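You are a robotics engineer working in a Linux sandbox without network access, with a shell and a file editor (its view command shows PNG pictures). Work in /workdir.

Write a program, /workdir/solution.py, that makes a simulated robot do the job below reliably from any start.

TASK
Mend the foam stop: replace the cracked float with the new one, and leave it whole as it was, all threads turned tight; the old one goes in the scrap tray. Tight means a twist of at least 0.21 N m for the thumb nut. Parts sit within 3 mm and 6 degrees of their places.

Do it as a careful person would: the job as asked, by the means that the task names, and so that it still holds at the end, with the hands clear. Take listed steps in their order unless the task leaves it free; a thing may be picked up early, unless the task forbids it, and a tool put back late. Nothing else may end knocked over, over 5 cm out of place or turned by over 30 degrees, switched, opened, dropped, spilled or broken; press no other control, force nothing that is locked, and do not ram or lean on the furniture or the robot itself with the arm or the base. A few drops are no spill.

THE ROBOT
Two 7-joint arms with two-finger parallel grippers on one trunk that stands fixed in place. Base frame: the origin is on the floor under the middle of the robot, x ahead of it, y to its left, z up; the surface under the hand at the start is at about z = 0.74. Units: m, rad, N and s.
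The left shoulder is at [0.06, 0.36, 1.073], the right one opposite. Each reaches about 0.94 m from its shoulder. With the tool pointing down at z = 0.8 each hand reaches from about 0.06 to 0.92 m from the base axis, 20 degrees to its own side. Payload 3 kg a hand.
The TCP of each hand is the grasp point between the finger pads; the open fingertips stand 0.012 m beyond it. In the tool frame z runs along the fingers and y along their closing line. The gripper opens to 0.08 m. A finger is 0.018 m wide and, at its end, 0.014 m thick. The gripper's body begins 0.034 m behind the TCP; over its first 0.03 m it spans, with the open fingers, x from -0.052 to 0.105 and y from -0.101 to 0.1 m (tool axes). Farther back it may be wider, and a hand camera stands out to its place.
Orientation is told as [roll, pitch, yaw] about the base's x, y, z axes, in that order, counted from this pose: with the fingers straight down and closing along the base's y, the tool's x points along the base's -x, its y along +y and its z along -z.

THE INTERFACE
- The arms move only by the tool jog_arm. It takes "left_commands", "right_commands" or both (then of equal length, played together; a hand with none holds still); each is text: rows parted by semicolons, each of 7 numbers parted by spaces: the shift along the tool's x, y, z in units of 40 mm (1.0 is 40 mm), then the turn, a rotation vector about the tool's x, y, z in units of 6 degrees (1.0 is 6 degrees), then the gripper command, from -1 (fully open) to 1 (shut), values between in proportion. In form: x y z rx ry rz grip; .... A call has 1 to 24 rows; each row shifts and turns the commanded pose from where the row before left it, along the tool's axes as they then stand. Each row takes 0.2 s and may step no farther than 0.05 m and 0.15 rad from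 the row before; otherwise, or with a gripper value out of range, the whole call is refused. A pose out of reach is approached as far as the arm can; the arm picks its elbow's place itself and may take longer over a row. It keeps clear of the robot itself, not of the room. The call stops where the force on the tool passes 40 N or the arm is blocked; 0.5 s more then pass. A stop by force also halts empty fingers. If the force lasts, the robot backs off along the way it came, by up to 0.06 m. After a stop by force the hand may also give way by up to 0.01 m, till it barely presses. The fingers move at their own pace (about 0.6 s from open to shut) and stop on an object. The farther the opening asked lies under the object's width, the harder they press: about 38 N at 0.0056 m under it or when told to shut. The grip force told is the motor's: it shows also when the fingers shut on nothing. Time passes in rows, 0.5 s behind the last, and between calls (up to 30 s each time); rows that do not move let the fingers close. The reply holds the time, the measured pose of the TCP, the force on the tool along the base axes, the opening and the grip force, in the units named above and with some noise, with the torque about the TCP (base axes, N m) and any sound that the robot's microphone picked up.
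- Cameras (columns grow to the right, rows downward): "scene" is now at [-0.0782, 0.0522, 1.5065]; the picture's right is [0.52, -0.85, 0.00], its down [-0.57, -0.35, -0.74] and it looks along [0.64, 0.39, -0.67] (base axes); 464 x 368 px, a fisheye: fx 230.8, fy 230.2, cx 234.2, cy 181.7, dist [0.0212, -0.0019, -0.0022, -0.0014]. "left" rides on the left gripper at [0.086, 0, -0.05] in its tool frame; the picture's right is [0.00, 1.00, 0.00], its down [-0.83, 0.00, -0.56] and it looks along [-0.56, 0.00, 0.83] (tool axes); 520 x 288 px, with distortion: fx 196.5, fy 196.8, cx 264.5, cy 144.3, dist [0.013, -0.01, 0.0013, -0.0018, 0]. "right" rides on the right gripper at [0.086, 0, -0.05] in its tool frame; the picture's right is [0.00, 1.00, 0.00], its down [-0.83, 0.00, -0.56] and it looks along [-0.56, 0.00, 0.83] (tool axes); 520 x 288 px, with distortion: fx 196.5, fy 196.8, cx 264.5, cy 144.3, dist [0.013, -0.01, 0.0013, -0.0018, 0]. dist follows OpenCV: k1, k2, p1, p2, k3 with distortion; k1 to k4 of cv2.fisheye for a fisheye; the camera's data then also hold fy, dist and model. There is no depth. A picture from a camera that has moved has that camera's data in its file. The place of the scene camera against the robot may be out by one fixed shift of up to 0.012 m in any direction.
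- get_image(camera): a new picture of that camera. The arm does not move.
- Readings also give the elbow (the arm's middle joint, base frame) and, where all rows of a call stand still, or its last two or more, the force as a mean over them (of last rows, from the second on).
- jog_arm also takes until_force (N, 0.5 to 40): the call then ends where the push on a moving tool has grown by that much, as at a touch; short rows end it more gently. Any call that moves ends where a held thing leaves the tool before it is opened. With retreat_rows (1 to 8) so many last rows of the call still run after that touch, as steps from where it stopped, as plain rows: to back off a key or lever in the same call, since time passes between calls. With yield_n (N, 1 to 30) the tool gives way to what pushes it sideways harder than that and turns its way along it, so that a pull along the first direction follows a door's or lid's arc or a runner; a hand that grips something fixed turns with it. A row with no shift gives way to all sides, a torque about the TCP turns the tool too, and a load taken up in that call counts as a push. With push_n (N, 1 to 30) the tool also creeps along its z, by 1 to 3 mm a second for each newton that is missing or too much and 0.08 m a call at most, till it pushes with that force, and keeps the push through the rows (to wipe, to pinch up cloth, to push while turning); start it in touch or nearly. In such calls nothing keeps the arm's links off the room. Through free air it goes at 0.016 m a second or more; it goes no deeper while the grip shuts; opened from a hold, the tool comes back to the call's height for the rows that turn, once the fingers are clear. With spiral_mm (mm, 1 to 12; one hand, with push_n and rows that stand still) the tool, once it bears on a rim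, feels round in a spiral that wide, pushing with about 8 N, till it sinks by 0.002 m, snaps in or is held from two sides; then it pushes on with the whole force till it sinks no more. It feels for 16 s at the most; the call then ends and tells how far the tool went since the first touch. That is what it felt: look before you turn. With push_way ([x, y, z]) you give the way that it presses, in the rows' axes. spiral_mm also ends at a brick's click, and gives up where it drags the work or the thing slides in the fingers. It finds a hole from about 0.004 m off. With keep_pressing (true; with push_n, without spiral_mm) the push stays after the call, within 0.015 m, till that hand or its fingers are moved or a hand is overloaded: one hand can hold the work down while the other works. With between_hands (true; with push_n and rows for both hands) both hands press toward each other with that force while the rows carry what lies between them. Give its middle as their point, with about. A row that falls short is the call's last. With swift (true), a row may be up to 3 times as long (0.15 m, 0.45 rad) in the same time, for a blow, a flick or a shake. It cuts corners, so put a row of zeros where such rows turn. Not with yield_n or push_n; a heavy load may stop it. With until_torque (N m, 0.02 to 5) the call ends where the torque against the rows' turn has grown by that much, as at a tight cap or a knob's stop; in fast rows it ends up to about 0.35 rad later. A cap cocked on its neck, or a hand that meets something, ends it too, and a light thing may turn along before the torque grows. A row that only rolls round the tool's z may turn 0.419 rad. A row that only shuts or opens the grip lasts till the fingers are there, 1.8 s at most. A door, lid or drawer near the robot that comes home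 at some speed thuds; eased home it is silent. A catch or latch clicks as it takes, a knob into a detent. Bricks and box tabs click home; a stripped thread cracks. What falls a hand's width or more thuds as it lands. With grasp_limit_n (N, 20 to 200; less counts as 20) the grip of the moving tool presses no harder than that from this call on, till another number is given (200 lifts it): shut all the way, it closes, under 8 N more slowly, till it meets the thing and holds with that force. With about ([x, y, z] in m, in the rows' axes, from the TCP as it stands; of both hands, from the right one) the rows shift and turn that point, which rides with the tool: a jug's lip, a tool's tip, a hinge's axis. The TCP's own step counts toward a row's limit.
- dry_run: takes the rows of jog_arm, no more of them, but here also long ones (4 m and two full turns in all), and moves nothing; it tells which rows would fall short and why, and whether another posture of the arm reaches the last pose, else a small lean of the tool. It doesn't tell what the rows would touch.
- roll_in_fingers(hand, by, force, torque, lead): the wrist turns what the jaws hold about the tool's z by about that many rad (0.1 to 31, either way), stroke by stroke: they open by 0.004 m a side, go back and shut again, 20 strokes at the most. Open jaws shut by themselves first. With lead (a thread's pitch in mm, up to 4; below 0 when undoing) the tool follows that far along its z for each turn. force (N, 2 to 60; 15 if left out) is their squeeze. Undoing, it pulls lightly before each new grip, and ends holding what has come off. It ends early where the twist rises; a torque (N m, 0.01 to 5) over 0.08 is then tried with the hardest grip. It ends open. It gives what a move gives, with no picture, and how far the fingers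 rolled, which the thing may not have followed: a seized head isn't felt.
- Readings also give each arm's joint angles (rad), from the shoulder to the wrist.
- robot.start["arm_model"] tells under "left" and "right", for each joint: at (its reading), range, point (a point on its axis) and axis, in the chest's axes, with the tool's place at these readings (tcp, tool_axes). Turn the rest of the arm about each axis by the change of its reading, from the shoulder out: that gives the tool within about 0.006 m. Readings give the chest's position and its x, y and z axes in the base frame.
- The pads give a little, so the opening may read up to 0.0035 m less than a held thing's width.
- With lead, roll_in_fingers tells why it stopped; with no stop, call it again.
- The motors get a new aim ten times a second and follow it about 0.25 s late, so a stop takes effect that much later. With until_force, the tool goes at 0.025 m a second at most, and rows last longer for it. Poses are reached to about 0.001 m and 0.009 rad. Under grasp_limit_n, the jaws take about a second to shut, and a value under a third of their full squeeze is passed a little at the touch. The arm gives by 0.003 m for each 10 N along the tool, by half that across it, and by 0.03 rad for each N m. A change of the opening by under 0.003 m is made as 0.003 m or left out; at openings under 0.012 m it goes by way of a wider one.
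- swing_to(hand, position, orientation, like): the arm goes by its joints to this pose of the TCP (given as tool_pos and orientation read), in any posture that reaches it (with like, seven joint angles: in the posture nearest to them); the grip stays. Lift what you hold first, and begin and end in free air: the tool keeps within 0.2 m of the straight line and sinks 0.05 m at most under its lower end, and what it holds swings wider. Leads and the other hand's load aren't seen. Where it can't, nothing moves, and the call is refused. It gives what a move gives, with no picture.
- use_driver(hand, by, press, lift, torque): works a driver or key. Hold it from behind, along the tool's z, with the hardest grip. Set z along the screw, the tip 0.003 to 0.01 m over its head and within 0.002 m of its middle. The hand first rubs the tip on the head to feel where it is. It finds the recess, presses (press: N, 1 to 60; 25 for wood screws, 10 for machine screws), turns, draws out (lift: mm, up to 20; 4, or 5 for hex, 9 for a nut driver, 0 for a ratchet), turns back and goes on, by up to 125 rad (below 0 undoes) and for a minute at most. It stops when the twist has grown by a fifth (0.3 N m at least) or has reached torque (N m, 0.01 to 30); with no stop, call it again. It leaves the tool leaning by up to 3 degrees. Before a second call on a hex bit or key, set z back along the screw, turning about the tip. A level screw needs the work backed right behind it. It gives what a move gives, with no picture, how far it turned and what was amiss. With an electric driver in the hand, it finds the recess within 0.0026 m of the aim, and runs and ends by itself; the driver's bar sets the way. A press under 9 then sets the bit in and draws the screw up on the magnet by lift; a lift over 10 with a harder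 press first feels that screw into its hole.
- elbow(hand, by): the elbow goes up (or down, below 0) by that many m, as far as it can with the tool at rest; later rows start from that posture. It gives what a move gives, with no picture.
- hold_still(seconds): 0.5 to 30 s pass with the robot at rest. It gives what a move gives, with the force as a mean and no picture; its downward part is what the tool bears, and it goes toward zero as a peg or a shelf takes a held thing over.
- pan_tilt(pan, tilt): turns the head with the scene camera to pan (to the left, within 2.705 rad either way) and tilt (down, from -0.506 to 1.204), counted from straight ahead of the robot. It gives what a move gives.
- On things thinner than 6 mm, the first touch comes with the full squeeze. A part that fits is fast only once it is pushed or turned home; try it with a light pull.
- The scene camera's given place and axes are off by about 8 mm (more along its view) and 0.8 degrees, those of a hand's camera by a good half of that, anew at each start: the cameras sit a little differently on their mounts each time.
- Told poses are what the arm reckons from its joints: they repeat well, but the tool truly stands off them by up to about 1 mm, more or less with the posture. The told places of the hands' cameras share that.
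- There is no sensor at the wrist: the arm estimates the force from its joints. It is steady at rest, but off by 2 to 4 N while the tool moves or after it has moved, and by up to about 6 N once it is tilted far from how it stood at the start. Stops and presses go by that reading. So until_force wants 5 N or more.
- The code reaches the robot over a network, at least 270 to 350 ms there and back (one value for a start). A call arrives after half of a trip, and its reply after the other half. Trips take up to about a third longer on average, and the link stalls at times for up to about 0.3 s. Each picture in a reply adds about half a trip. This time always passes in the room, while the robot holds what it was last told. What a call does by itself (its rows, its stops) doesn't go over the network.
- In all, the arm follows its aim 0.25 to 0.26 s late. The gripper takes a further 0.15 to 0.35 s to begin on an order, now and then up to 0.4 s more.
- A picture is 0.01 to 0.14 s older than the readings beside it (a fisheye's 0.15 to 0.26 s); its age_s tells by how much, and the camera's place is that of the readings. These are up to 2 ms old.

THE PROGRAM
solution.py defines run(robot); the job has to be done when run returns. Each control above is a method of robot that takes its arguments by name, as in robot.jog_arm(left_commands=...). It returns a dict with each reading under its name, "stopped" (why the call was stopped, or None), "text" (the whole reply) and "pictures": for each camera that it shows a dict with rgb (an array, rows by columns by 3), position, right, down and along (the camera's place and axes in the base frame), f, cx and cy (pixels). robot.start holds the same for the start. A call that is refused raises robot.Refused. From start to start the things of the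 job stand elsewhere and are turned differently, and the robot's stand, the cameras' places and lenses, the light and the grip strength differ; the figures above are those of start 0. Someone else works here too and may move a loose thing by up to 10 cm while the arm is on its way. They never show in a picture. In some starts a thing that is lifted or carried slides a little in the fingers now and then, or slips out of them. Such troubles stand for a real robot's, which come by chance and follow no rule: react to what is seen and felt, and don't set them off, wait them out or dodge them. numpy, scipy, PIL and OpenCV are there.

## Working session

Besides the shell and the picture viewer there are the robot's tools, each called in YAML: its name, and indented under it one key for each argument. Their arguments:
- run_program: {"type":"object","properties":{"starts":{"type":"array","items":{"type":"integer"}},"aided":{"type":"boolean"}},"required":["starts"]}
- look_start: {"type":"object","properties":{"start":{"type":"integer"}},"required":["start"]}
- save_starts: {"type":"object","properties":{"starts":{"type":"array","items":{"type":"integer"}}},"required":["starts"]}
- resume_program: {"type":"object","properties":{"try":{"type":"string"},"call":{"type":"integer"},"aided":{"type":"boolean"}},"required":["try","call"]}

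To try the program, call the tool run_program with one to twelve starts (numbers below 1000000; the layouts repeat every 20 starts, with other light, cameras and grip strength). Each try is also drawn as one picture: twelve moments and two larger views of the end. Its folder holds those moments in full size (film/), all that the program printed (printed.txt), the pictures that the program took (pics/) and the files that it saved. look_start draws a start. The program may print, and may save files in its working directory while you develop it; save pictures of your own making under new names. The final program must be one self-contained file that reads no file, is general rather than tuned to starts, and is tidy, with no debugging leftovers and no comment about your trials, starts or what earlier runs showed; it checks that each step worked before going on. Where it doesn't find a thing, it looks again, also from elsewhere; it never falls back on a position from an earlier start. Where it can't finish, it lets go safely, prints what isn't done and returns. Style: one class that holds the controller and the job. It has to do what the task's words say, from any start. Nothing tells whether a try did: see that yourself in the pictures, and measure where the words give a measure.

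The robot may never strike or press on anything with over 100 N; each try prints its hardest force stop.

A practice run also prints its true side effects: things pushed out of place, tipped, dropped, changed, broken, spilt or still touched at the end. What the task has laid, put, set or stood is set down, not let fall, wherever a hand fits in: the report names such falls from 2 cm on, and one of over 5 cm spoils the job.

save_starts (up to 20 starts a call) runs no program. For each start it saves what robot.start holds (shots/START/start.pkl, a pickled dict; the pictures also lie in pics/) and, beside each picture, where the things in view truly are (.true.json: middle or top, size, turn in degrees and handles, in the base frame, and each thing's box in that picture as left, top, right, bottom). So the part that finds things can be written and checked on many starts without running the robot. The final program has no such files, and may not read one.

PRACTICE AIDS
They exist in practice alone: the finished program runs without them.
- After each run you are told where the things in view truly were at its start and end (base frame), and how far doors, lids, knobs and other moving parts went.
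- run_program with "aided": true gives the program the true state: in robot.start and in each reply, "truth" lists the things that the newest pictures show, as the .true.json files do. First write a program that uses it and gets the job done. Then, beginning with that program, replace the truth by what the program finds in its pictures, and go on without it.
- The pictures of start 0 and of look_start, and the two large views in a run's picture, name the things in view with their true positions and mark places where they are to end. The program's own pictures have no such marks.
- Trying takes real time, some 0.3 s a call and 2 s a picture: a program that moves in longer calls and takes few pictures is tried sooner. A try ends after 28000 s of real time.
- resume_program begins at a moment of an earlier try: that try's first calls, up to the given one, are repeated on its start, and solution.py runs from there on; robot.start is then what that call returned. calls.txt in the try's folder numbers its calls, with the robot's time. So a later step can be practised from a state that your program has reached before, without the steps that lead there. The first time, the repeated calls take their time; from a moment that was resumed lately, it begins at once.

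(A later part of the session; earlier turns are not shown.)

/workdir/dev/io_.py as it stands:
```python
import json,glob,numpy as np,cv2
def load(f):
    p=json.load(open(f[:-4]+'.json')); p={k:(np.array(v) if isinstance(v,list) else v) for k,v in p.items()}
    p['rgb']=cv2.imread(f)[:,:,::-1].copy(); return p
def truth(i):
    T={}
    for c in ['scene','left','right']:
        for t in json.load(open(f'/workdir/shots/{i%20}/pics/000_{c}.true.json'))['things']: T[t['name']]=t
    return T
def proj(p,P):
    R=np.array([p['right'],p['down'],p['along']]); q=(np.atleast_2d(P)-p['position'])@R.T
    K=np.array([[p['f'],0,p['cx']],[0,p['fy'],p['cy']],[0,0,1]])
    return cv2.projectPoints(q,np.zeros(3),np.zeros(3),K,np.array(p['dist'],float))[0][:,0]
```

```bash
cd /workdir; cat > dev/vis.py <<'EOF'
from types import SimpleNamespace

import cv2
import numpy as np

UP = np.array([0.0, 0.0, 1.0])


def outline_mm(*corners):
    """A part's half section as (radius, height) corners in mm, anticlockwise; returned in m."""
    return np.array(corners, float) / 1000


FLOAT_SECTION = outline_mm((5.2, -18), (6.2, -19), (12.3, -19), (17, -15), (17, 15), (12.3, 19), (6.2, 19), (5.2, 18))
SECTIONS = {
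    "nut": [outline_mm((4.3, -10), (9, -10), (9, -4), (16.2, -4), (16.2, 9), (15.3, 10), (4.3, 10))],
    "head": [outline_mm((4.8, -13), (20, -13), (20, -5), (27, -5), (27, 12), (26, 13), (4.8, 13))],
    "tube": [outline_mm((22.3, h - 0.5), (25.5, h - 0.5), (25.5, h + 0.5), (22.3, h + 0.5)) for h in (-39.5, 39.5)],
    "old": [FLOAT_SECTION],
    "new": [FLOAT_SECTION],
}


def unit(v):
    return v / np.maximum(np.linalg.norm(v, axis=-1, keepdims=True), 1e-12)


def ramp(x, zero, one):
    return np.clip((x - zero) / (one - zero), 0.0, 1.0)


def turn(vector):
    return cv2.Rodrigues(np.asarray(vector, float))[0]


def frame_of(axis):
    """Axes (columns) whose third is `axis`."""
    x = unit(np.cross([0.0, 1.0, 0.0] if abs(axis[1]) < 0.9 else [1.0, 0.0, 0.0], axis))
    return np.column_stack([x, np.cross(axis, x), axis])


def make_view(picture, tcp, tool, opening):
    """A picture with its camera, the pose of the hand that carries it, and its colour cues."""
    rgb = picture["rgb"].astype(np.float32)
    soft = cv2.GaussianBlur(rgb, (0, 0), 0.8)
    log = np.log(soft + 8)
    a, b, value = log[..., 0] - log[..., 1], log[..., 1] - log[..., 2], soft.max(axis=2)
    grey = ramp(np.hypot(a, b), 0.30, 0.16)
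    cues = {
        "nut": ramp(-(a + b), 0.25, 0.6),
        "head": grey * ramp(value, 215, 180),
        "tube": ramp(soft[..., 2], 90, 200),
        "new": ramp(a + b, 0.78, 0.98) * ramp(b - 0.5 * a, 0.0, 0.12) * ramp(a, 0.36, 0.44) * ramp(value, 50, 90),
        "old": ramp(b - a, 0.08, 0.2) * ramp(a, 0.46, 0.38) * ramp(b, 0.2, 0.3),
        "tray": ramp(a - b, 0.3, 0.5) * ramp(a, 0.45, 0.6),
        "wood": ramp(a + b, 0.2, 0.35) * ramp(np.abs(a - b), 0.25, 0.17) * ramp(a + b, 1.1, 0.95),
        "paper": ramp(np.hypot(a, b), 0.25, 0.18) * ramp(value, 120, 160),
    }
    return SimpleNamespace(
        lab=cv2.cvtColor(cv2.GaussianBlur(rgb, (0, 0), 0.6) / 255, cv2.COLOR_RGB2Lab), cues=cues,
        eye=np.array(picture["position"], float),
        axes=np.array([picture["right"], picture["down"], picture["along"]], float),
        focal=np.array([picture["f"], picture["fy"]]), middle=np.array([picture["cx"], picture["cy"]]),
        dist=np.array(picture["dist"], float), tcp=tcp, tool=tool, opening=opening)


def remount(view, error):
    """The view with its camera shifted by error[:3] and turned by error[3:], in its own axes."""
    return SimpleNamespace(**{**vars(view), "eye": view.eye + error[:3] @ view.axes,
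                              "axes": turn(error[3:]) @ view.axes})


def project(view, points):
    """Pixels of points in the base frame; far outside the picture for what the lens does not cover."""
    q = (points - view.eye) @ view.axes.T
    depth = np.maximum(q[..., 2], 1e-6)
    x, y = q[..., 0] / depth, q[..., 1] / depth
    r2 = np.minimum(x * x + y * y, 4.0)
    k1, k2, p1, p2, k3 = view.dist
    gain = 1 + r2 * (k1 + r2 * (k2 + r2 * k3))
    bent = np.stack([x * gain + 2 * p1 * x * y + p2 * (r2 + 2 * x * x),
                     y * gain + p1 * (r2 + 2 * y * y) + 2 * p2 * x * y], axis=-1)
    return np.where((r2 < 4.0)[..., None], bent * view.focal + view.middle, -1e3)


def sample(image, pixels):
    at = pixels.astype(np.float32)
    return cv2.remap(image, at[..., 0], at[..., 1], cv2.INTER_LINEAR, borderMode=cv2.BORDER_REPLICATE)


def in_sight(view, points):
    """Which points lie in the picture and are not hidden by the hand's own fingers."""
    pixels = project(view, points)
    height, width = view.lab.shape[:2]
    seen = np.all((pixels > 1) & (pixels < [width - 2, height - 2]), axis=-1)
    eye = (view.eye - view.tcp) @ view.tool
    ray = (points - view.tcp) @ view.tool - eye
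    for x in (0.011, -0.011):
        share = (x - eye[0]) / np.minimum(ray[..., 0], -1e-6)
        y, z = np.abs(eye[1] + share * ray[..., 1]) - view.opening / 2, eye[2] + share * ray[..., 2]
        seen &= ~((share < 1) & (z < 0.014) & (y > -0.001) & (y < 0.017 + 0.45 * np.maximum(-z, 0)))
    return seen


def inside_section(section, points):
    """Which points (in the part's axes) lie in the solid that the section sweeps."""
    r, h = np.hypot(points[..., 0], points[..., 1]), points[..., 2]
    inside = np.zeros(r.shape, bool)
    for (r0, h0), (r1, h1) in zip(section, np.roll(section, -1, axis=0)):
        if h0 != h1:
            inside ^= ((h0 > h) != (h1 > h)) & (r < r0 + (h - h0) * (r1 - r0) / (h1 - h0))
    return inside


def edge_points(name, eye, focal):
    """Edges of a part as seen from `eye`, in the part's axes: points, outward directions, tangents,
    and whether each is part of the outline (else it is the rim of the bore)."""
    spacing = max(2.0 * np.linalg.norm(eye) / focal, 0.0012)
    points, outward, tangents, outer = [], [], [], []
    for section in SECTIONS[name]:
        sides = np.roll(section, -1, axis=0) - section
        normals = unit(np.column_stack([sides[:, 1], -sides[:, 0]]))
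        first = len(points)
        for i, (r, h) in enumerate(section):
            angle = np.linspace(0, 2 * np.pi, int(2 * np.pi * r / spacing) + 6, endpoint=False)
            radial = np.column_stack([np.cos(angle), np.sin(angle), 0 * angle])
            ring = r * radial + h * UP
            before, after = (n[0] * radial + n[1] * UP for n in (normals[i - 1], normals[i]))
            lit = [np.sum(n * (eye - ring), axis=1) > 0 for n in (before, after)]
            bore = r < 0.008
            keep = lit[0] != lit[1]
            if bore and abs(h) == np.abs(section[:, 1]).max():
                keep = lit[0] if abs(normals[i - 1, 1]) > 0.99 else lit[1]
            if sides[i - 1, 0] * sides[i, 1] - sides[i - 1, 1] * sides[i, 0] > 0:
                points.append(ring[keep])
                outward.append((-radial if bore else before + after)[keep])
                tangents.append(np.cross(UP, radial)[keep])
                outer.append(np.full(keep.sum(), not bore))
            if normals[i, 0] > 0.1 and np.linalg.norm(sides[i]) > 0.003:
                cosine = (r - normals[i, 1] / normals[i, 0] * (eye[2] - h)) / max(np.hypot(*eye[:2]), 1e-9)
                for sign in (1, -1) if abs(cosine) < 1 else ():
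                    angle = np.arctan2(eye[1], eye[0]) + sign * np.arccos(cosine)
                    radial = np.array([np.cos(angle), np.sin(angle), 0.0])
                    along = sides[i, 0] * radial + sides[i, 1] * UP
                    count = int(np.linalg.norm(along) * np.linalg.norm(np.cross(unit(along), unit(eye))) / spacing)
                    share = (np.arange(count) + 0.5)[:, None] / max(count, 1)
                    points.append(r * radial + h * UP + share * along)
                    outward.append(np.tile(normals[i, 0] * radial + normals[i, 1] * UP, (count, 1)))
                    tangents.append(np.tile(unit(along), (count, 1)))
                    outer.append(np.full(count, True))
    points, outward, tangents, outer = map(np.concatenate, (points, outward, tangents, outer))
    if name == "tube":
        return points, outward, tangents, outer
    steps = np.geomspace(0.0008, 0.05, 14)[:, None, None]
    rays = unit(eye - points)
    lifted = points + 0.0002 * unit(outward)
    free = ~inside_section(SECTIONS[name][0], lifted + steps * rays).any(axis=0)
    outer &= ~inside_section(SECTIONS[name][0], lifted + 0.0004 * unit(outward) - steps * rays).any(axis=0)
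    return points[free], outward[free], tangents[free], outer[free]


def find_edges(view, name, centre, frame, reach):
    """Searches `reach` pixels across each modelled edge. Returns the model points (part's axes),
    the search directions, the pixels found and their weights."""
    local, outward, tangent, outer = edge_points(name, (view.eye - centre) @ frame, view.focal[0])
    seen = in_sight(view, centre + local @ frame.T)
    local, outward, tangent, outer = local[seen], outward[seen], tangent[seen], outer[seen]
    if not len(local):
        return local, np.zeros((0, 2)), np.zeros((0, 2)), np.zeros(0)
    points = centre + local @ frame.T
    pixels = project(view, points)
    across = unit(project(view, points + 1e-4 * tangent @ frame.T) - pixels)[:, ::-1] * [1, -1]
    across *= np.sign(np.sum(across * (project(view, points + 1e-4 * outward @ frame.T) - pixels), axis=1))[:, None]
    offsets = np.arange(-reach - 1.5, reach + 1.6, 0.5)
    lines = pixels[:, None] + offsets[None, :, None] * across[:, None]
    lab, cue = sample(view.lab, lines), sample(view.cues[name], lines)
    change = lab[:, 4:-2] - lab[:, 2:-4]
    slope = np.linalg.norm(change, axis=2)
    gate = np.where(outer[:, None], np.clip(cue[:, :-6] - 0.8 * cue[:, 6:], 0, 1),
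                    (0.4 + 0.6 * cue[:, :-6]) * (change[..., 0] < 0))
    offsets = offsets[3:-3]
    peak = np.zeros(slope.shape, bool)
    peak[:, 1:-1] = (slope[:, 1:-1] >= slope[:, :-2]) & (slope[:, 1:-1] > slope[:, 2:])
    merit = np.sqrt(slope) * gate * peak * np.exp(-0.5 * (offsets / reach) ** 2)
    best, row = np.clip(merit.argmax(axis=1), 1, len(offsets) - 2), np.arange(len(local))
    low, top, high = slope[row, best - 1], slope[row, best], slope[row, best + 1]
    shift = offsets[best] + 0.25 * np.clip((low - high) / np.minimum(low - 2 * top + high, -1e-6), -1, 1)
    weight = ramp(top, 1.5, 5.0) * ramp(gate[row, best], 0.1, 0.5) * peak[row, best]
    return local, across, pixels + shift[:, None] * across, weight


def fit_edges(scene, spread, reaches=(7, 5, 3, 2.5, 2)):
    """Adjusts the unknowns x, zero within `spread` beforehand, till the modelled edges lie on those in
    the pictures. scene(x) lists (view, part, centre, frame). Returns x and the share of edges matched."""
    spread = np.asarray(spread, float)
    x, score = np.zeros(len(spread)), 0.0
    for reach in reaches:
        found = [find_edges(*item, reach) for item in scene(x)]
        weight = np.concatenate([f[3] for f in found])
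        if weight.sum() < 4:
            return x, 0.0

        def misses(values):
            return np.concatenate([np.sum((project(view, centre + local @ frame.T) - pixels) * across, axis=1)
                                   for (view, _, centre, frame), (local, across, pixels, _) in zip(scene(values), found)])

        miss = misses(x)
        slopes = np.column_stack([(misses(x + step) - miss) / 0.01 for step in np.diag(0.01 * spread)])
        move = np.zeros(len(x))
        for width in (0.6 * reach, 0.4 * reach, 0.3 * reach, 0.3 * reach):
            weighted = slopes.T * weight / (1 + ((miss + slopes @ move) / width) ** 2) ** 2
            move = -np.linalg.solve(weighted @ slopes + 4 * np.eye(len(x)), weighted @ miss + 4 * x / spread)
        x = x + move * spread
        score = np.mean(weight * np.exp(-0.5 * ((miss + slopes @ move) / 0.8) ** 2))
    return x, score


def fit_part(views, name, centre, axis, shift=(0.02, 0.02, 0.02), lean=0.1, swing=None, reaches=(7, 5, 3, 2.5, 2)):
    """The part's pose near the given one. `shift` (per base axis), `lean` and `swing` (about the
    vertical, for a part on its side) tell how far it may be off."""
    start = frame_of(axis)

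    def pose(x):
        return centre + x[:3], turn(x[3:]) @ start

    x, score = fit_edges(lambda x: [(view, name, *pose(x)) for view in views],
                         [*shift, lean, lean, swing or lean], reaches)
    centre, frame = pose(x)
    return SimpleNamespace(centre=centre, axis=frame[:, 2], score=score)
EOF
cat > dev/dbg.py <<'EOF'
import sys; sys.path.insert(0,'/workdir/dev')
from io_ import *
from vis import *
import vis
np.set_printoptions(precision=4,suppress=True,linewidth=220)
CAM=np.array([[0,1,0],[-0.8280,0,-0.5607],[-0.5607,0,0.8280]])
def V(f,opening=0.08):
    p=load(f); A=np.array([p['right'],p['down'],p['along']]); tool=A.T@CAM
    tcp=p['position']-tool@np.array([0.086,0,-0.05])
    v=make_view(p,tcp,tool,opening); v.rgb=p['rgb']; return v
def draw(view,items,size=300,margin=12):
    allp=[];F=[]
    for name,c,a in items:
        fr=frame_of(a); local,across,px,w=find_edges(view,name,c,fr,2)
        m=project(view,c+local@fr.T); allp.append(m); F.append((m,px,w))
    allp=np.concatenate(allp)
    if not len(allp): allp=np.array([[0,0],[520,288]])
    mid=(allp.min(0)+allp.max(0))/2; half=(allp.max(0)-allp.min(0)).max()/2+margin; s=size/(2*half)
    M=np.array([[s,0,size/2-s*mid[0]],[0,s,size/2-s*mid[1]]])
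    im=cv2.warpAffine(view.rgb,M,(size,size),flags=cv2.INTER_CUBIC)
    for m,px,w in F:
        for a,b,k in zip(m,px,w):
            cv2.circle(im,tuple(np.round(M@[*a,1]).astype(int)),1,(0,255,0) if k>0.4 and np.linalg.norm(a-b)<1 else (255,0,0),-1)
    return im
def mont(ims,cols,out='/workdir/pics/a.png'):
    h,w=ims[0].shape[:2]; M=np.zeros((h*((len(ims)+cols-1)//cols),w*cols,3),np.uint8)
    for i,im in enumerate(ims): M[(i//cols)*h:(i//cols+1)*h,(i%cols)*w:(i%cols+1)*w]=im
    cv2.imwrite(out,M[:,:,::-1])
def calib(views,top,sig=0.01):
    def scene(x):
        return [(remount(v,x[:6]),n,top+x[6:]+dz*UP,np.eye(3)) for v in views for n,dz in (('nut',0),('head',-0.023))]
    x,s=fit_edges(scene,[.004]*3+[.007]*3+[sig]*3,(12,9,7,5,3,2.5,2,2))
    return x,s
EOF
cat > dev/t1.py <<'EOF'
from dbg import *
import time
ims=[]
for d in sorted(glob.glob('/workdir/runs/011_*')):
    i=int(d.split('start')[1]); T=truth(i); top=np.array(T['thumb nut']['centre'])
    fs=sorted(glob.glob(d+'/pics/*left.png'))[1:5]
    views=[V(f) for f in fs]
    t=time.time(); x,s=calib(views,top)
    print(i,'score %.2f'%s,x[:3]*1000,np.degrees(x[3:6]),'pos err',x[6:]*1000,'%.1fs'%(time.time()-t))
    for v in views:
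        v=remount(v,x[:6]); r=fit_part([v],'nut',top+x[6:],UP,lean=1e-4); r2=fit_part([v],'head',top+x[6:]-0.023*UP,UP,lean=1e-4)
        print('      nut',np.round((r.centre-top)*1000,1),'%.2f'%r.score,' head',np.round((r2.centre-top+0.023*UP)*1000,1),'%.2f'%r2.score) if i in(21,26) else None
        if i in (21,26,32): ims.append(draw(v,[('nut',top+x[6:],UP),('head',top+x[6:]-0.023*UP,UP)]))
mont(ims,6)
EOF
cd dev; python3 t1.py
```

```text
21 score 0.51 [-3.7978  2.0954  4.9637] [-0.0145  0.0979  0.0009] pos err [-0.2531  0.1713  1.1499] 0.2s
      nut [-1.6 -0.8  3.8] 0.90  head [ 0.7  1.  -0. ] 0.42
      nut [-2.   1.   4.5] 0.92  head [ 0.1 -0.4  0.3] 0.32
      nut [0.7 0.8 2.5] 0.76  head [-0.8 -0.7 -0.3] 0.33
      nut [-0.3  0.4  2.7] 0.83  head [-0.8  0.2 -3.1] 0.47
23 score 0.55 [ 2.5215 -1.4104  4.7772] [-0.1118 -0.0239  0.2097] pos err [ 0.3509  0.2663 -0.1488] 0.2s
25 score 0.50 [-3.1142  3.7771  1.5992] [ 0.06    0.1097 -0.1242] pos err [-1.2812  0.5866  1.3058] 0.3s
26 score 0.53 [ 4.9504  3.5219 -3.1471] [ 0.0253 -0.1401  0.1325] pos err [-0.8773 -0.7758 -0.048 ] 0.3s
      nut [-2.1 -1.7  2.4] 0.91  head [-0.2  0.2 -1.6] 0.39
      nut [-2.  -0.3  2.7] 0.91  head [ 0.2 -1.7 -2.2] 0.35
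      nut [0.3 0.1 1.8] 0.83  head [-1.9 -2.  -2. ] 0.39
      nut [-0.7 -0.3  3.1] 0.88  head [-1.1 -0.3 -2.8] 0.57
27 score 0.55 [1.5714 2.2795 1.5531] [0.028  0.0513 0.2028] pos err [-0.5929 -0.5389  0.6702] 0.2s
28 score 0.47 [ 2.7953 -1.2333  2.5856] [-0.1308 -0.0753  0.0452] pos err [-0.9359 -0.2129  1.7996] 0.4s
29 score 0.54 [5.1098 0.0107 1.1558] [-0.0204 -0.1652  0.0443] pos err [ 0.3657 -0.0463 -0.3684] 0.3s
32 score 0.48 [ 1.1483  8.2159 -3.9188] [ 0.1325 -0.0543 -0.1998] pos err [0.1369 0.7428 0.3516] 0.2s
```

View /workdir/pics/a.png

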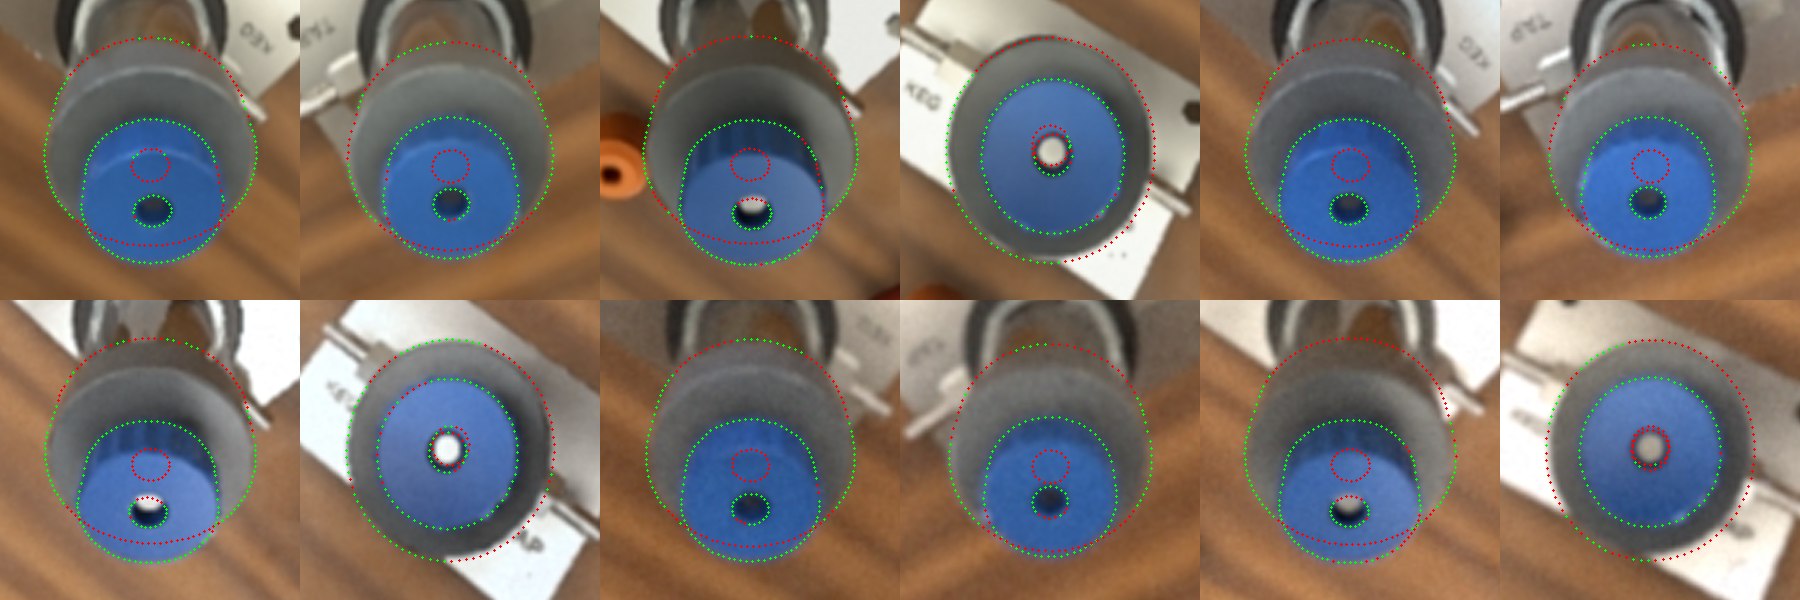

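```bash
cd /workdir/dev; python3 - <<'EOF'
s=open('vis.py').read()
old=s[s.index("            bore = r < 0.008"):s.index("            if normals[i, 0] > 0.1 and")]
new='''            keep, kind = lit[0] != lit[1], np.full(len(ring), OUTLINE)
            if abs(h) == np.abs(section[:, 1]).max() and name != "tube":
                keep |= lit[0] & lit[1]
                kind[lit[0] & lit[1]] = CREASE
            if r < 0.008:
                kind[:] = BORE
            if sides[i - 1, 0] * sides[i, 1] - sides[i - 1, 1] * sides[i, 0] > 0:
                points.append(ring[keep])
                outward.append((before + after)[keep])
                tangents.append(np.cross(UP, radial)[keep])
                kinds.append(kind[keep])
'''
s=s.replace(old,new)
s=s.replace("points, outward, tangents, outer = [], [], [], []","points, outward, tangents, kinds = [], [], [], []")
s=s.replace("outer.append(np.full(count, True))","kinds.append(np.full(count, OUTLINE))")
old=s[s.index("    points, outward, tangents, outer = map("):s.index("def find_edges")]
new='''    points, outward, tangents, kinds = map(np.concatenate, (points, outward, tangents, kinds))
    if name == "tube":
        return points, outward, tangents, kinds
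    steps = np.geomspace(0.0008, 0.05, 14)[:, None, None] * unit(eye - points)
    lifted = points + 0.0002 * unit(outward)
    free = ~inside_section(SECTIONS[name][0], lifted + steps).any(axis=0)
    kinds[(kinds == OUTLINE) & inside_section(SECTIONS[name][0], lifted - steps).any(axis=0)] = CREASE
    return points[free], outward[free], tangents[free], kinds[free]


'''
s=s.replace(old,new)
s=s.replace("UP = np.array([0.0, 0.0, 1.0])\n","UP = np.array([0.0, 0.0, 1.0])\nOUTLINE, CREASE, BORE = range(3)\n")
s=s.replace("local, outward, tangent, outer = edge_points","local, outward, tangent, kind = edge_points")
s=s.replace("local, outward, tangent, outer = local[seen], outward[seen], tangent[seen], outer[seen]","local, outward, tangent, kind = local[seen], outward[seen], tangent[seen], kind[seen]")
s=s.replace("""    gate = np.where(outer[:, None], np.clip(cue[:, :-6] - 0.8 * cue[:, 6:], 0, 1),
                    (0.4 + 0.6 * cue[:, :-6]) * (change[..., 0] < 0))
""","""    gate = np.where(kind[:, None] == OUTLINE, np.clip(cue[:, :-6] - 0.8 * cue[:, 6:], 0, 1),
                    np.maximum(cue[:, :-6], cue[:, 6:]))
""")
s=s.replace('''    and whether each is part of the outline (else it is the rim of the bore)."""''','''    and the kind of each."""''')
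open('vis.py','w').write(s)
EOF
cat > t2.py <<'EOF'
from dbg import *
D=[]
for d in sorted(glob.glob('/workdir/runs/011_*')):
    i=int(d.split('start')[1]); T=truth(i); top=np.array(T['thumb nut']['centre'])
    D.append((i,top,[V(f) for f in sorted(glob.glob(d+'/pics/*left.png'))[0:5]]))
def cal(views,top):
    return fit_edges(lambda x:[(remount(v,x[:6]),'nut',top+x[6:],np.eye(3)) for v in views],[.004]*3+[.007]*3+[.01]*3,(12,9,7,5,3,2.5,2,2))
def ev(r,lo,ch,hole):
    vis.SECTIONS['nut']=[outline_mm((hole,-10),(9,-10),(9,lo),(r,lo),(r,10-ch),(r-ch,10),(hole,10))]
    out=[cal(v,top) for i,top,v in D]
    E=np.array([x[6:] for x,s in out])*1000
    print(r,lo,ch,hole,'score %.3f'%np.mean([s for x,s in out]),'mean',E.mean(0).round(2),'sd',E.std(0).round(2))
    return out
for a in [(16.2,-4,1,4.3),(16.5,-4,1,4.3),(16.8,-4,1,4.3),(16.5,-5,1,4.3),(16.5,-3,1,4.3),(16.5,-4,0.5,4.3),(16.5,-4,1.5,4.3),(16.5,-4,1,4.0),(16.5,-4,1,4.6)]: ev(*a)
EOF
python3 t2.py
```

```text
16.2 -4 1 4.3 score 0.662 mean [-0.17  0.11  0.69] sd [0.58 0.53 2.92]
16.5 -4 1 4.3 score 0.712 mean [-0.22  0.08  0.78] sd [0.59 0.52 0.56]
16.8 -4 1 4.3 score 0.736 mean [-0.27  0.08 -0.18] sd [0.59 0.54 0.57]
16.5 -5 1 4.3 score 0.691 mean [-0.24  0.09  0.54] sd [0.61 0.53 0.56]
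16.5 -3 1 4.3 score 0.719 mean [-0.17  0.1   1.03] sd [0.58 0.52 0.6 ]
16.5 -4 0.5 4.3 score 0.800 mean [-0.3   0.08  0.21] sd [0.57 0.52 0.59]
16.5 -4 1.5 4.3 score 0.622 mean [-0.27  0.06  1.35] sd [0.57 0.52 0.6 ]
16.5 -4 1 4.0 score 0.720 mean [-0.23  0.08  0.62] sd [0.59 0.53 0.55]
16.5 -4 1 4.6 score 0.681 mean [-0.2  0.1 -0.1] sd [0.58 0.53 2.9 ]
```

```bash
cd /workdir; ls; ls dev; cat dev/vis.py
```

```text
dev
pics
runs
shots
solution.py
start0
dbg.py
e1.py
e2.py
e3.py
e4.py
e5.py
e6.py
e7.py
io_.py
kin.py
lib0.py
lib1.py
mk.sh
mont.py
t1.py
t2.py
vis.py
from types import SimpleNamespace

import cv2
import numpy as np

UP = np.array([0.0, 0.0, 1.0])
OUTLINE, CREASE, BORE = range(3)


def outline_mm(*corners):
    """A part's half section as (radius, height) corners in mm, anticlockwise; returned in m."""
    return np.array(corners, float) / 1000


FLOAT_SECTION = outline_mm((5.2, -18), (6.2, -19), (12.3, -19), (17, -15), (17, 15), (12.3, 19), (6.2, 19), (5.2, 18))
SECTIONS = {
    "nut": [outline_mm((4.3, -10), (9, -10), (9, -4), (16.2, -4), (16.2, 9), (15.3, 10), (4.3, 10))],
    "head": [outline_mm((4.8, -13), (20, -13), (20, -5), (27, -5), (27, 12), (26, 13), (4.8, 13))],
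    "tube": [outline_mm((22.3, h - 0.5), (25.5, h - 0.5), (25.5, h + 0.5), (22.3, h + 0.5)) for h in (-39.5, 39.5)],
    "old": [FLOAT_SECTION],
    "new": [FLOAT_SECTION],
}


def unit(v):
    return v / np.maximum(np.linalg.norm(v, axis=-1, keepdims=True), 1e-12)


def ramp(x, zero, one):
    return np.clip((x - zero) / (one - zero), 0.0, 1.0)


def turn(vector):
    return cv2.Rodrigues(np.asarray(vector, float))[0]


def frame_of(axis):
    """Axes (columns) whose third is `axis`."""
    x = unit(np.cross([0.0, 1.0, 0.0] if abs(axis[1]) < 0.9 else [1.0, 0.0, 0.0], axis))
    return np.column_stack([x, np.cross(axis, x), axis])


def make_view(picture, tcp, tool, opening):
    """A picture with its camera, the pose of the hand that carries it, and its colour cues."""
    rgb = picture["rgb"].astype(np.float32)
    soft = cv2.GaussianBlur(rgb, (0, 0), 0.8)
    log = np.log(soft + 8)
    a, b, value = log[..., 0] - log[..., 1], log[..., 1] - log[..., 2], soft.max(axis=2)
    grey = ramp(np.hypot(a, b), 0.30, 0.16)
    cues = {
        "nut": ramp(-(a + b), 0.25, 0.6),
        "head": grey * ramp(value, 215, 180),
        "tube": ramp(soft[..., 2], 90, 200),
        "new": ramp(a + b, 0.78, 0.98) * ramp(b - 0.5 * a, 0.0, 0.12) * ramp(a, 0.36, 0.44) * ramp(value, 50, 90),
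        "old": ramp(b - a, 0.08, 0.2) * ramp(a, 0.46, 0.38) * ramp(b, 0.2, 0.3),
        "tray": ramp(a - b, 0.3, 0.5) * ramp(a, 0.45, 0.6),
        "wood": ramp(a + b, 0.2, 0.35) * ramp(np.abs(a - b), 0.25, 0.17) * ramp(a + b, 1.1, 0.95),
        "paper": ramp(np.hypot(a, b), 0.25, 0.18) * ramp(value, 120, 160),
    }
    return SimpleNamespace(
        lab=cv2.cvtColor(cv2.GaussianBlur(rgb, (0, 0), 0.6) / 255, cv2.COLOR_RGB2Lab), cues=cues,
        eye=np.array(picture["position"], float),
        axes=np.array([picture["right"], picture["down"], picture["along"]], float),
        focal=np.array([picture["f"], picture["fy"]]), middle=np.array([picture["cx"], picture["cy"]]),
        dist=np.array(picture["dist"], float), tcp=tcp, tool=tool, opening=opening)


def remount(view, error):
    """The view with its camera shifted by error[:3] and turned by error[3:], in its own axes."""
    return SimpleNamespace(**{**vars(view), "eye": view.eye + error[:3] @ view.axes,
                              "axes": turn(error[3:]) @ view.axes})


def project(view, points):
    """Pixels of points in the base frame; far outside the picture for what the lens does not cover."""
    q = (points - view.eye) @ view.axes.T
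    depth = np.maximum(q[..., 2], 1e-6)
    x, y = q[..., 0] / depth, q[..., 1] / depth
    r2 = np.minimum(x * x + y * y, 4.0)
    k1, k2, p1, p2, k3 = view.dist
    gain = 1 + r2 * (k1 + r2 * (k2 + r2 * k3))
    bent = np.stack([x * gain + 2 * p1 * x * y + p2 * (r2 + 2 * x * x),
                     y * gain + p1 * (r2 + 2 * y * y) + 2 * p2 * x * y], axis=-1)
    return np.where((r2 < 4.0)[..., None], bent * view.focal + view.middle, -1e3)


def sample(image, pixels):
    at = pixels.astype(np.float32)
    return cv2.remap(image, at[..., 0], at[..., 1], cv2.INTER_LINEAR, borderMode=cv2.BORDER_REPLICATE)


def in_sight(view, points):
    """Which points lie in the picture and are not hidden by the hand's own fingers."""
    pixels = project(view, points)
    height, width = view.lab.shape[:2]
    seen = np.all((pixels > 1) & (pixels < [width - 2, height - 2]), axis=-1)
    eye = (view.eye - view.tcp) @ view.tool
    ray = (points - view.tcp) @ view.tool - eye
    for x in (0.011, -0.011):
        share = (x - eye[0]) / np.minimum(ray[..., 0], -1e-6)
        y, z = np.abs(eye[1] + share * ray[..., 1]) - view.opening / 2, eye[2] + share * ray[..., 2]
        seen &= ~((share < 1) & (z < 0.014) & (y > -0.001) & (y < 0.017 + 0.45 * np.maximum(-z, 0)))
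    return seen


def inside_section(section, points):
    """Which points (in the part's axes) lie in the solid that the section sweeps."""
    r, h = np.hypot(points[..., 0], points[..., 1]), points[..., 2]
    inside = np.zeros(r.shape, bool)
    for (r0, h0), (r1, h1) in zip(section, np.roll(section, -1, axis=0)):
        if h0 != h1:
            inside ^= ((h0 > h) != (h1 > h)) & (r < r0 + (h - h0) * (r1 - r0) / (h1 - h0))
    return inside


def edge_points(name, eye, focal):
    """Edges of a part as seen from `eye`, in the part's axes: points, outward directions, tangents,
    and the kind of each."""
    spacing = max(2.0 * np.linalg.norm(eye) / focal, 0.0012)
    points, outward, tangents, kinds = [], [], [], []
    for section in SECTIONS[name]:
        sides = np.roll(section, -1, axis=0) - section
        normals = unit(np.column_stack([sides[:, 1], -sides[:, 0]]))
        first = len(points)
        for i, (r, h) in enumerate(section):
            angle = np.linspace(0, 2 * np.pi, int(2 * np.pi * r / spacing) + 6, endpoint=False)
            radial = np.column_stack([np.cos(angle), np.sin(angle), 0 * angle])
            ring = r * radial + h * UP
            before, after = (n[0] * radial + n[1] * UP for n in (normals[i - 1], normals[i]))
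            lit = [np.sum(n * (eye - ring), axis=1) > 0 for n in (before, after)]
            keep, kind = lit[0] != lit[1], np.full(len(ring), OUTLINE)
            if abs(h) == np.abs(section[:, 1]).max() and name != "tube":
                keep |= lit[0] & lit[1]
                kind[lit[0] & lit[1]] = CREASE
            if r < 0.008:
                kind[:] = BORE
            if sides[i - 1, 0] * sides[i, 1] - sides[i - 1, 1] * sides[i, 0] > 0:
                points.append(ring[keep])
                outward.append((before + after)[keep])
                tangents.append(np.cross(UP, radial)[keep])
                kinds.append(kind[keep])
            if normals[i, 0] > 0.1 and np.linalg.norm(sides[i]) > 0.003:
                cosine = (r - normals[i, 1] / normals[i, 0] * (eye[2] - h)) / max(np.hypot(*eye[:2]), 1e-9)
                for sign in (1, -1) if abs(cosine) < 1 else ():
                    angle = np.arctan2(eye[1], eye[0]) + sign * np.arccos(cosine)
                    radial = np.array([np.cos(angle), np.sin(angle), 0.0])
                    along = sides[i, 0] * radial + sides[i, 1] * UP
                    count = int(np.linalg.norm(along) * np.linalg.norm(np.cross(unit(along), unit(eye))) / spacing)
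                    share = (np.arange(count) + 0.5)[:, None] / max(count, 1)
                    points.append(r * radial + h * UP + share * along)
                    outward.append(np.tile(normals[i, 0] * radial + normals[i, 1] * UP, (count, 1)))
                    tangents.append(np.tile(unit(along), (count, 1)))
                    kinds.append(np.full(count, OUTLINE))
    points, outward, tangents, kinds = map(np.concatenate, (points, outward, tangents, kinds))
    if name == "tube":
        return points, outward, tangents, kinds
    steps = np.geomspace(0.0008, 0.05, 14)[:, None, None] * unit(eye - points)
    lifted = points + 0.0002 * unit(outward)
    free = ~inside_section(SECTIONS[name][0], lifted + steps).any(axis=0)
    kinds[(kinds == OUTLINE) & inside_section(SECTIONS[name][0], lifted - steps).any(axis=0)] = CREASE
    return points[free], outward[free], tangents[free], kinds[free]


def find_edges(view, name, centre, frame, reach):
    """Searches `reach` pixels across each modelled edge. Returns the model points (part's axes),
    the search directions, the pixels found and their weights."""
    local, outward, tangent, kind = edge_points(name, (view.eye - centre) @ frame, view.focal[0])
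    seen = in_sight(view, centre + local @ frame.T)
    local, outward, tangent, kind = local[seen], outward[seen], tangent[seen], kind[seen]
    if not len(local):
        return local, np.zeros((0, 2)), np.zeros((0, 2)), np.zeros(0)
    points = centre + local @ frame.T
    pixels = project(view, points)
    across = unit(project(view, points + 1e-4 * tangent @ frame.T) - pixels)[:, ::-1] * [1, -1]
    across *= np.sign(np.sum(across * (project(view, points + 1e-4 * outward @ frame.T) - pixels), axis=1))[:, None]
    offsets = np.arange(-reach - 1.5, reach + 1.6, 0.5)
    lines = pixels[:, None] + offsets[None, :, None] * across[:, None]
    lab, cue = sample(view.lab, lines), sample(view.cues[name], lines)
    change = lab[:, 4:-2] - lab[:, 2:-4]
    slope = np.linalg.norm(change, axis=2)
    gate = np.where(kind[:, None] == OUTLINE, np.clip(cue[:, :-6] - 0.8 * cue[:, 6:], 0, 1),
                    np.maximum(cue[:, :-6], cue[:, 6:]))
    offsets = offsets[3:-3]
    peak = np.zeros(slope.shape, bool)
    peak[:, 1:-1] = (slope[:, 1:-1] >= slope[:, :-2]) & (slope[:, 1:-1] > slope[:, 2:])
    merit = np.sqrt(slope) * gate * peak * np.exp(-0.5 * (offsets / reach) ** 2)
    best, row = np.clip(merit.argmax(axis=1), 1, len(offsets) - 2), np.arange(len(local))
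    low, top, high = slope[row, best - 1], slope[row, best], slope[row, best + 1]
    shift = offsets[best] + 0.25 * np.clip((low - high) / np.minimum(low - 2 * top + high, -1e-6), -1, 1)
    weight = ramp(top, 1.5, 5.0) * ramp(gate[row, best], 0.1, 0.5) * peak[row, best]
    return local, across, pixels + shift[:, None] * across, weight


def fit_edges(scene, spread, reaches=(7, 5, 3, 2.5, 2)):
    """Adjusts the unknowns x, zero within `spread` beforehand, till the modelled edges lie on those in
    the pictures. scene(x) lists (view, part, centre, frame). Returns x and the share of edges matched."""
    spread = np.asarray(spread, float)
    x, score = np.zeros(len(spread)), 0.0
    for reach in reaches:
        found = [find_edges(*item, reach) for item in scene(x)]
        weight = np.concatenate([f[3] for f in found])
        if weight.sum() < 4:
            return x, 0.0

        def misses(values):
            return np.concatenate([np.sum((project(view, centre + local @ frame.T) - pixels) * across, axis=1)
                                   for (view, _, centre, frame), (local, across, pixels, _) in zip(scene(values), found)])

        miss = misses(x)
        slopes = np.column_stack([(misses(x + step) - miss) / 0.01 for step in np.diag(0.01 * spread)])
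        move = np.zeros(len(x))
        for width in (0.6 * reach, 0.4 * reach, 0.3 * reach, 0.3 * reach):
            weighted = slopes.T * weight / (1 + ((miss + slopes @ move) / width) ** 2) ** 2
            move = -np.linalg.solve(weighted @ slopes + 4 * np.eye(len(x)), weighted @ miss + 4 * x / spread)
        x = x + move * spread
        score = np.mean(weight * np.exp(-0.5 * ((miss + slopes @ move) / 0.8) ** 2))
    return x, score


def fit_part(views, name, centre, axis, shift=(0.02, 0.02, 0.02), lean=0.1, swing=None, reaches=(7, 5, 3, 2.5, 2)):
    """The part's pose near the given one. `shift` (per base axis), `lean` and `swing` (about the
    vertical, for a part on its side) tell how far it may be off."""
    start = frame_of(axis)

    def pose(x):
        return centre + x[:3], turn(x[3:]) @ start

    x, score = fit_edges(lambda x: [(view, name, *pose(x)) for view in views],
                         [*shift, lean, lean, swing or lean], reaches)
    centre, frame = pose(x)
    return SimpleNamespace(centre=centre, axis=frame[:, 2], score=score)
```

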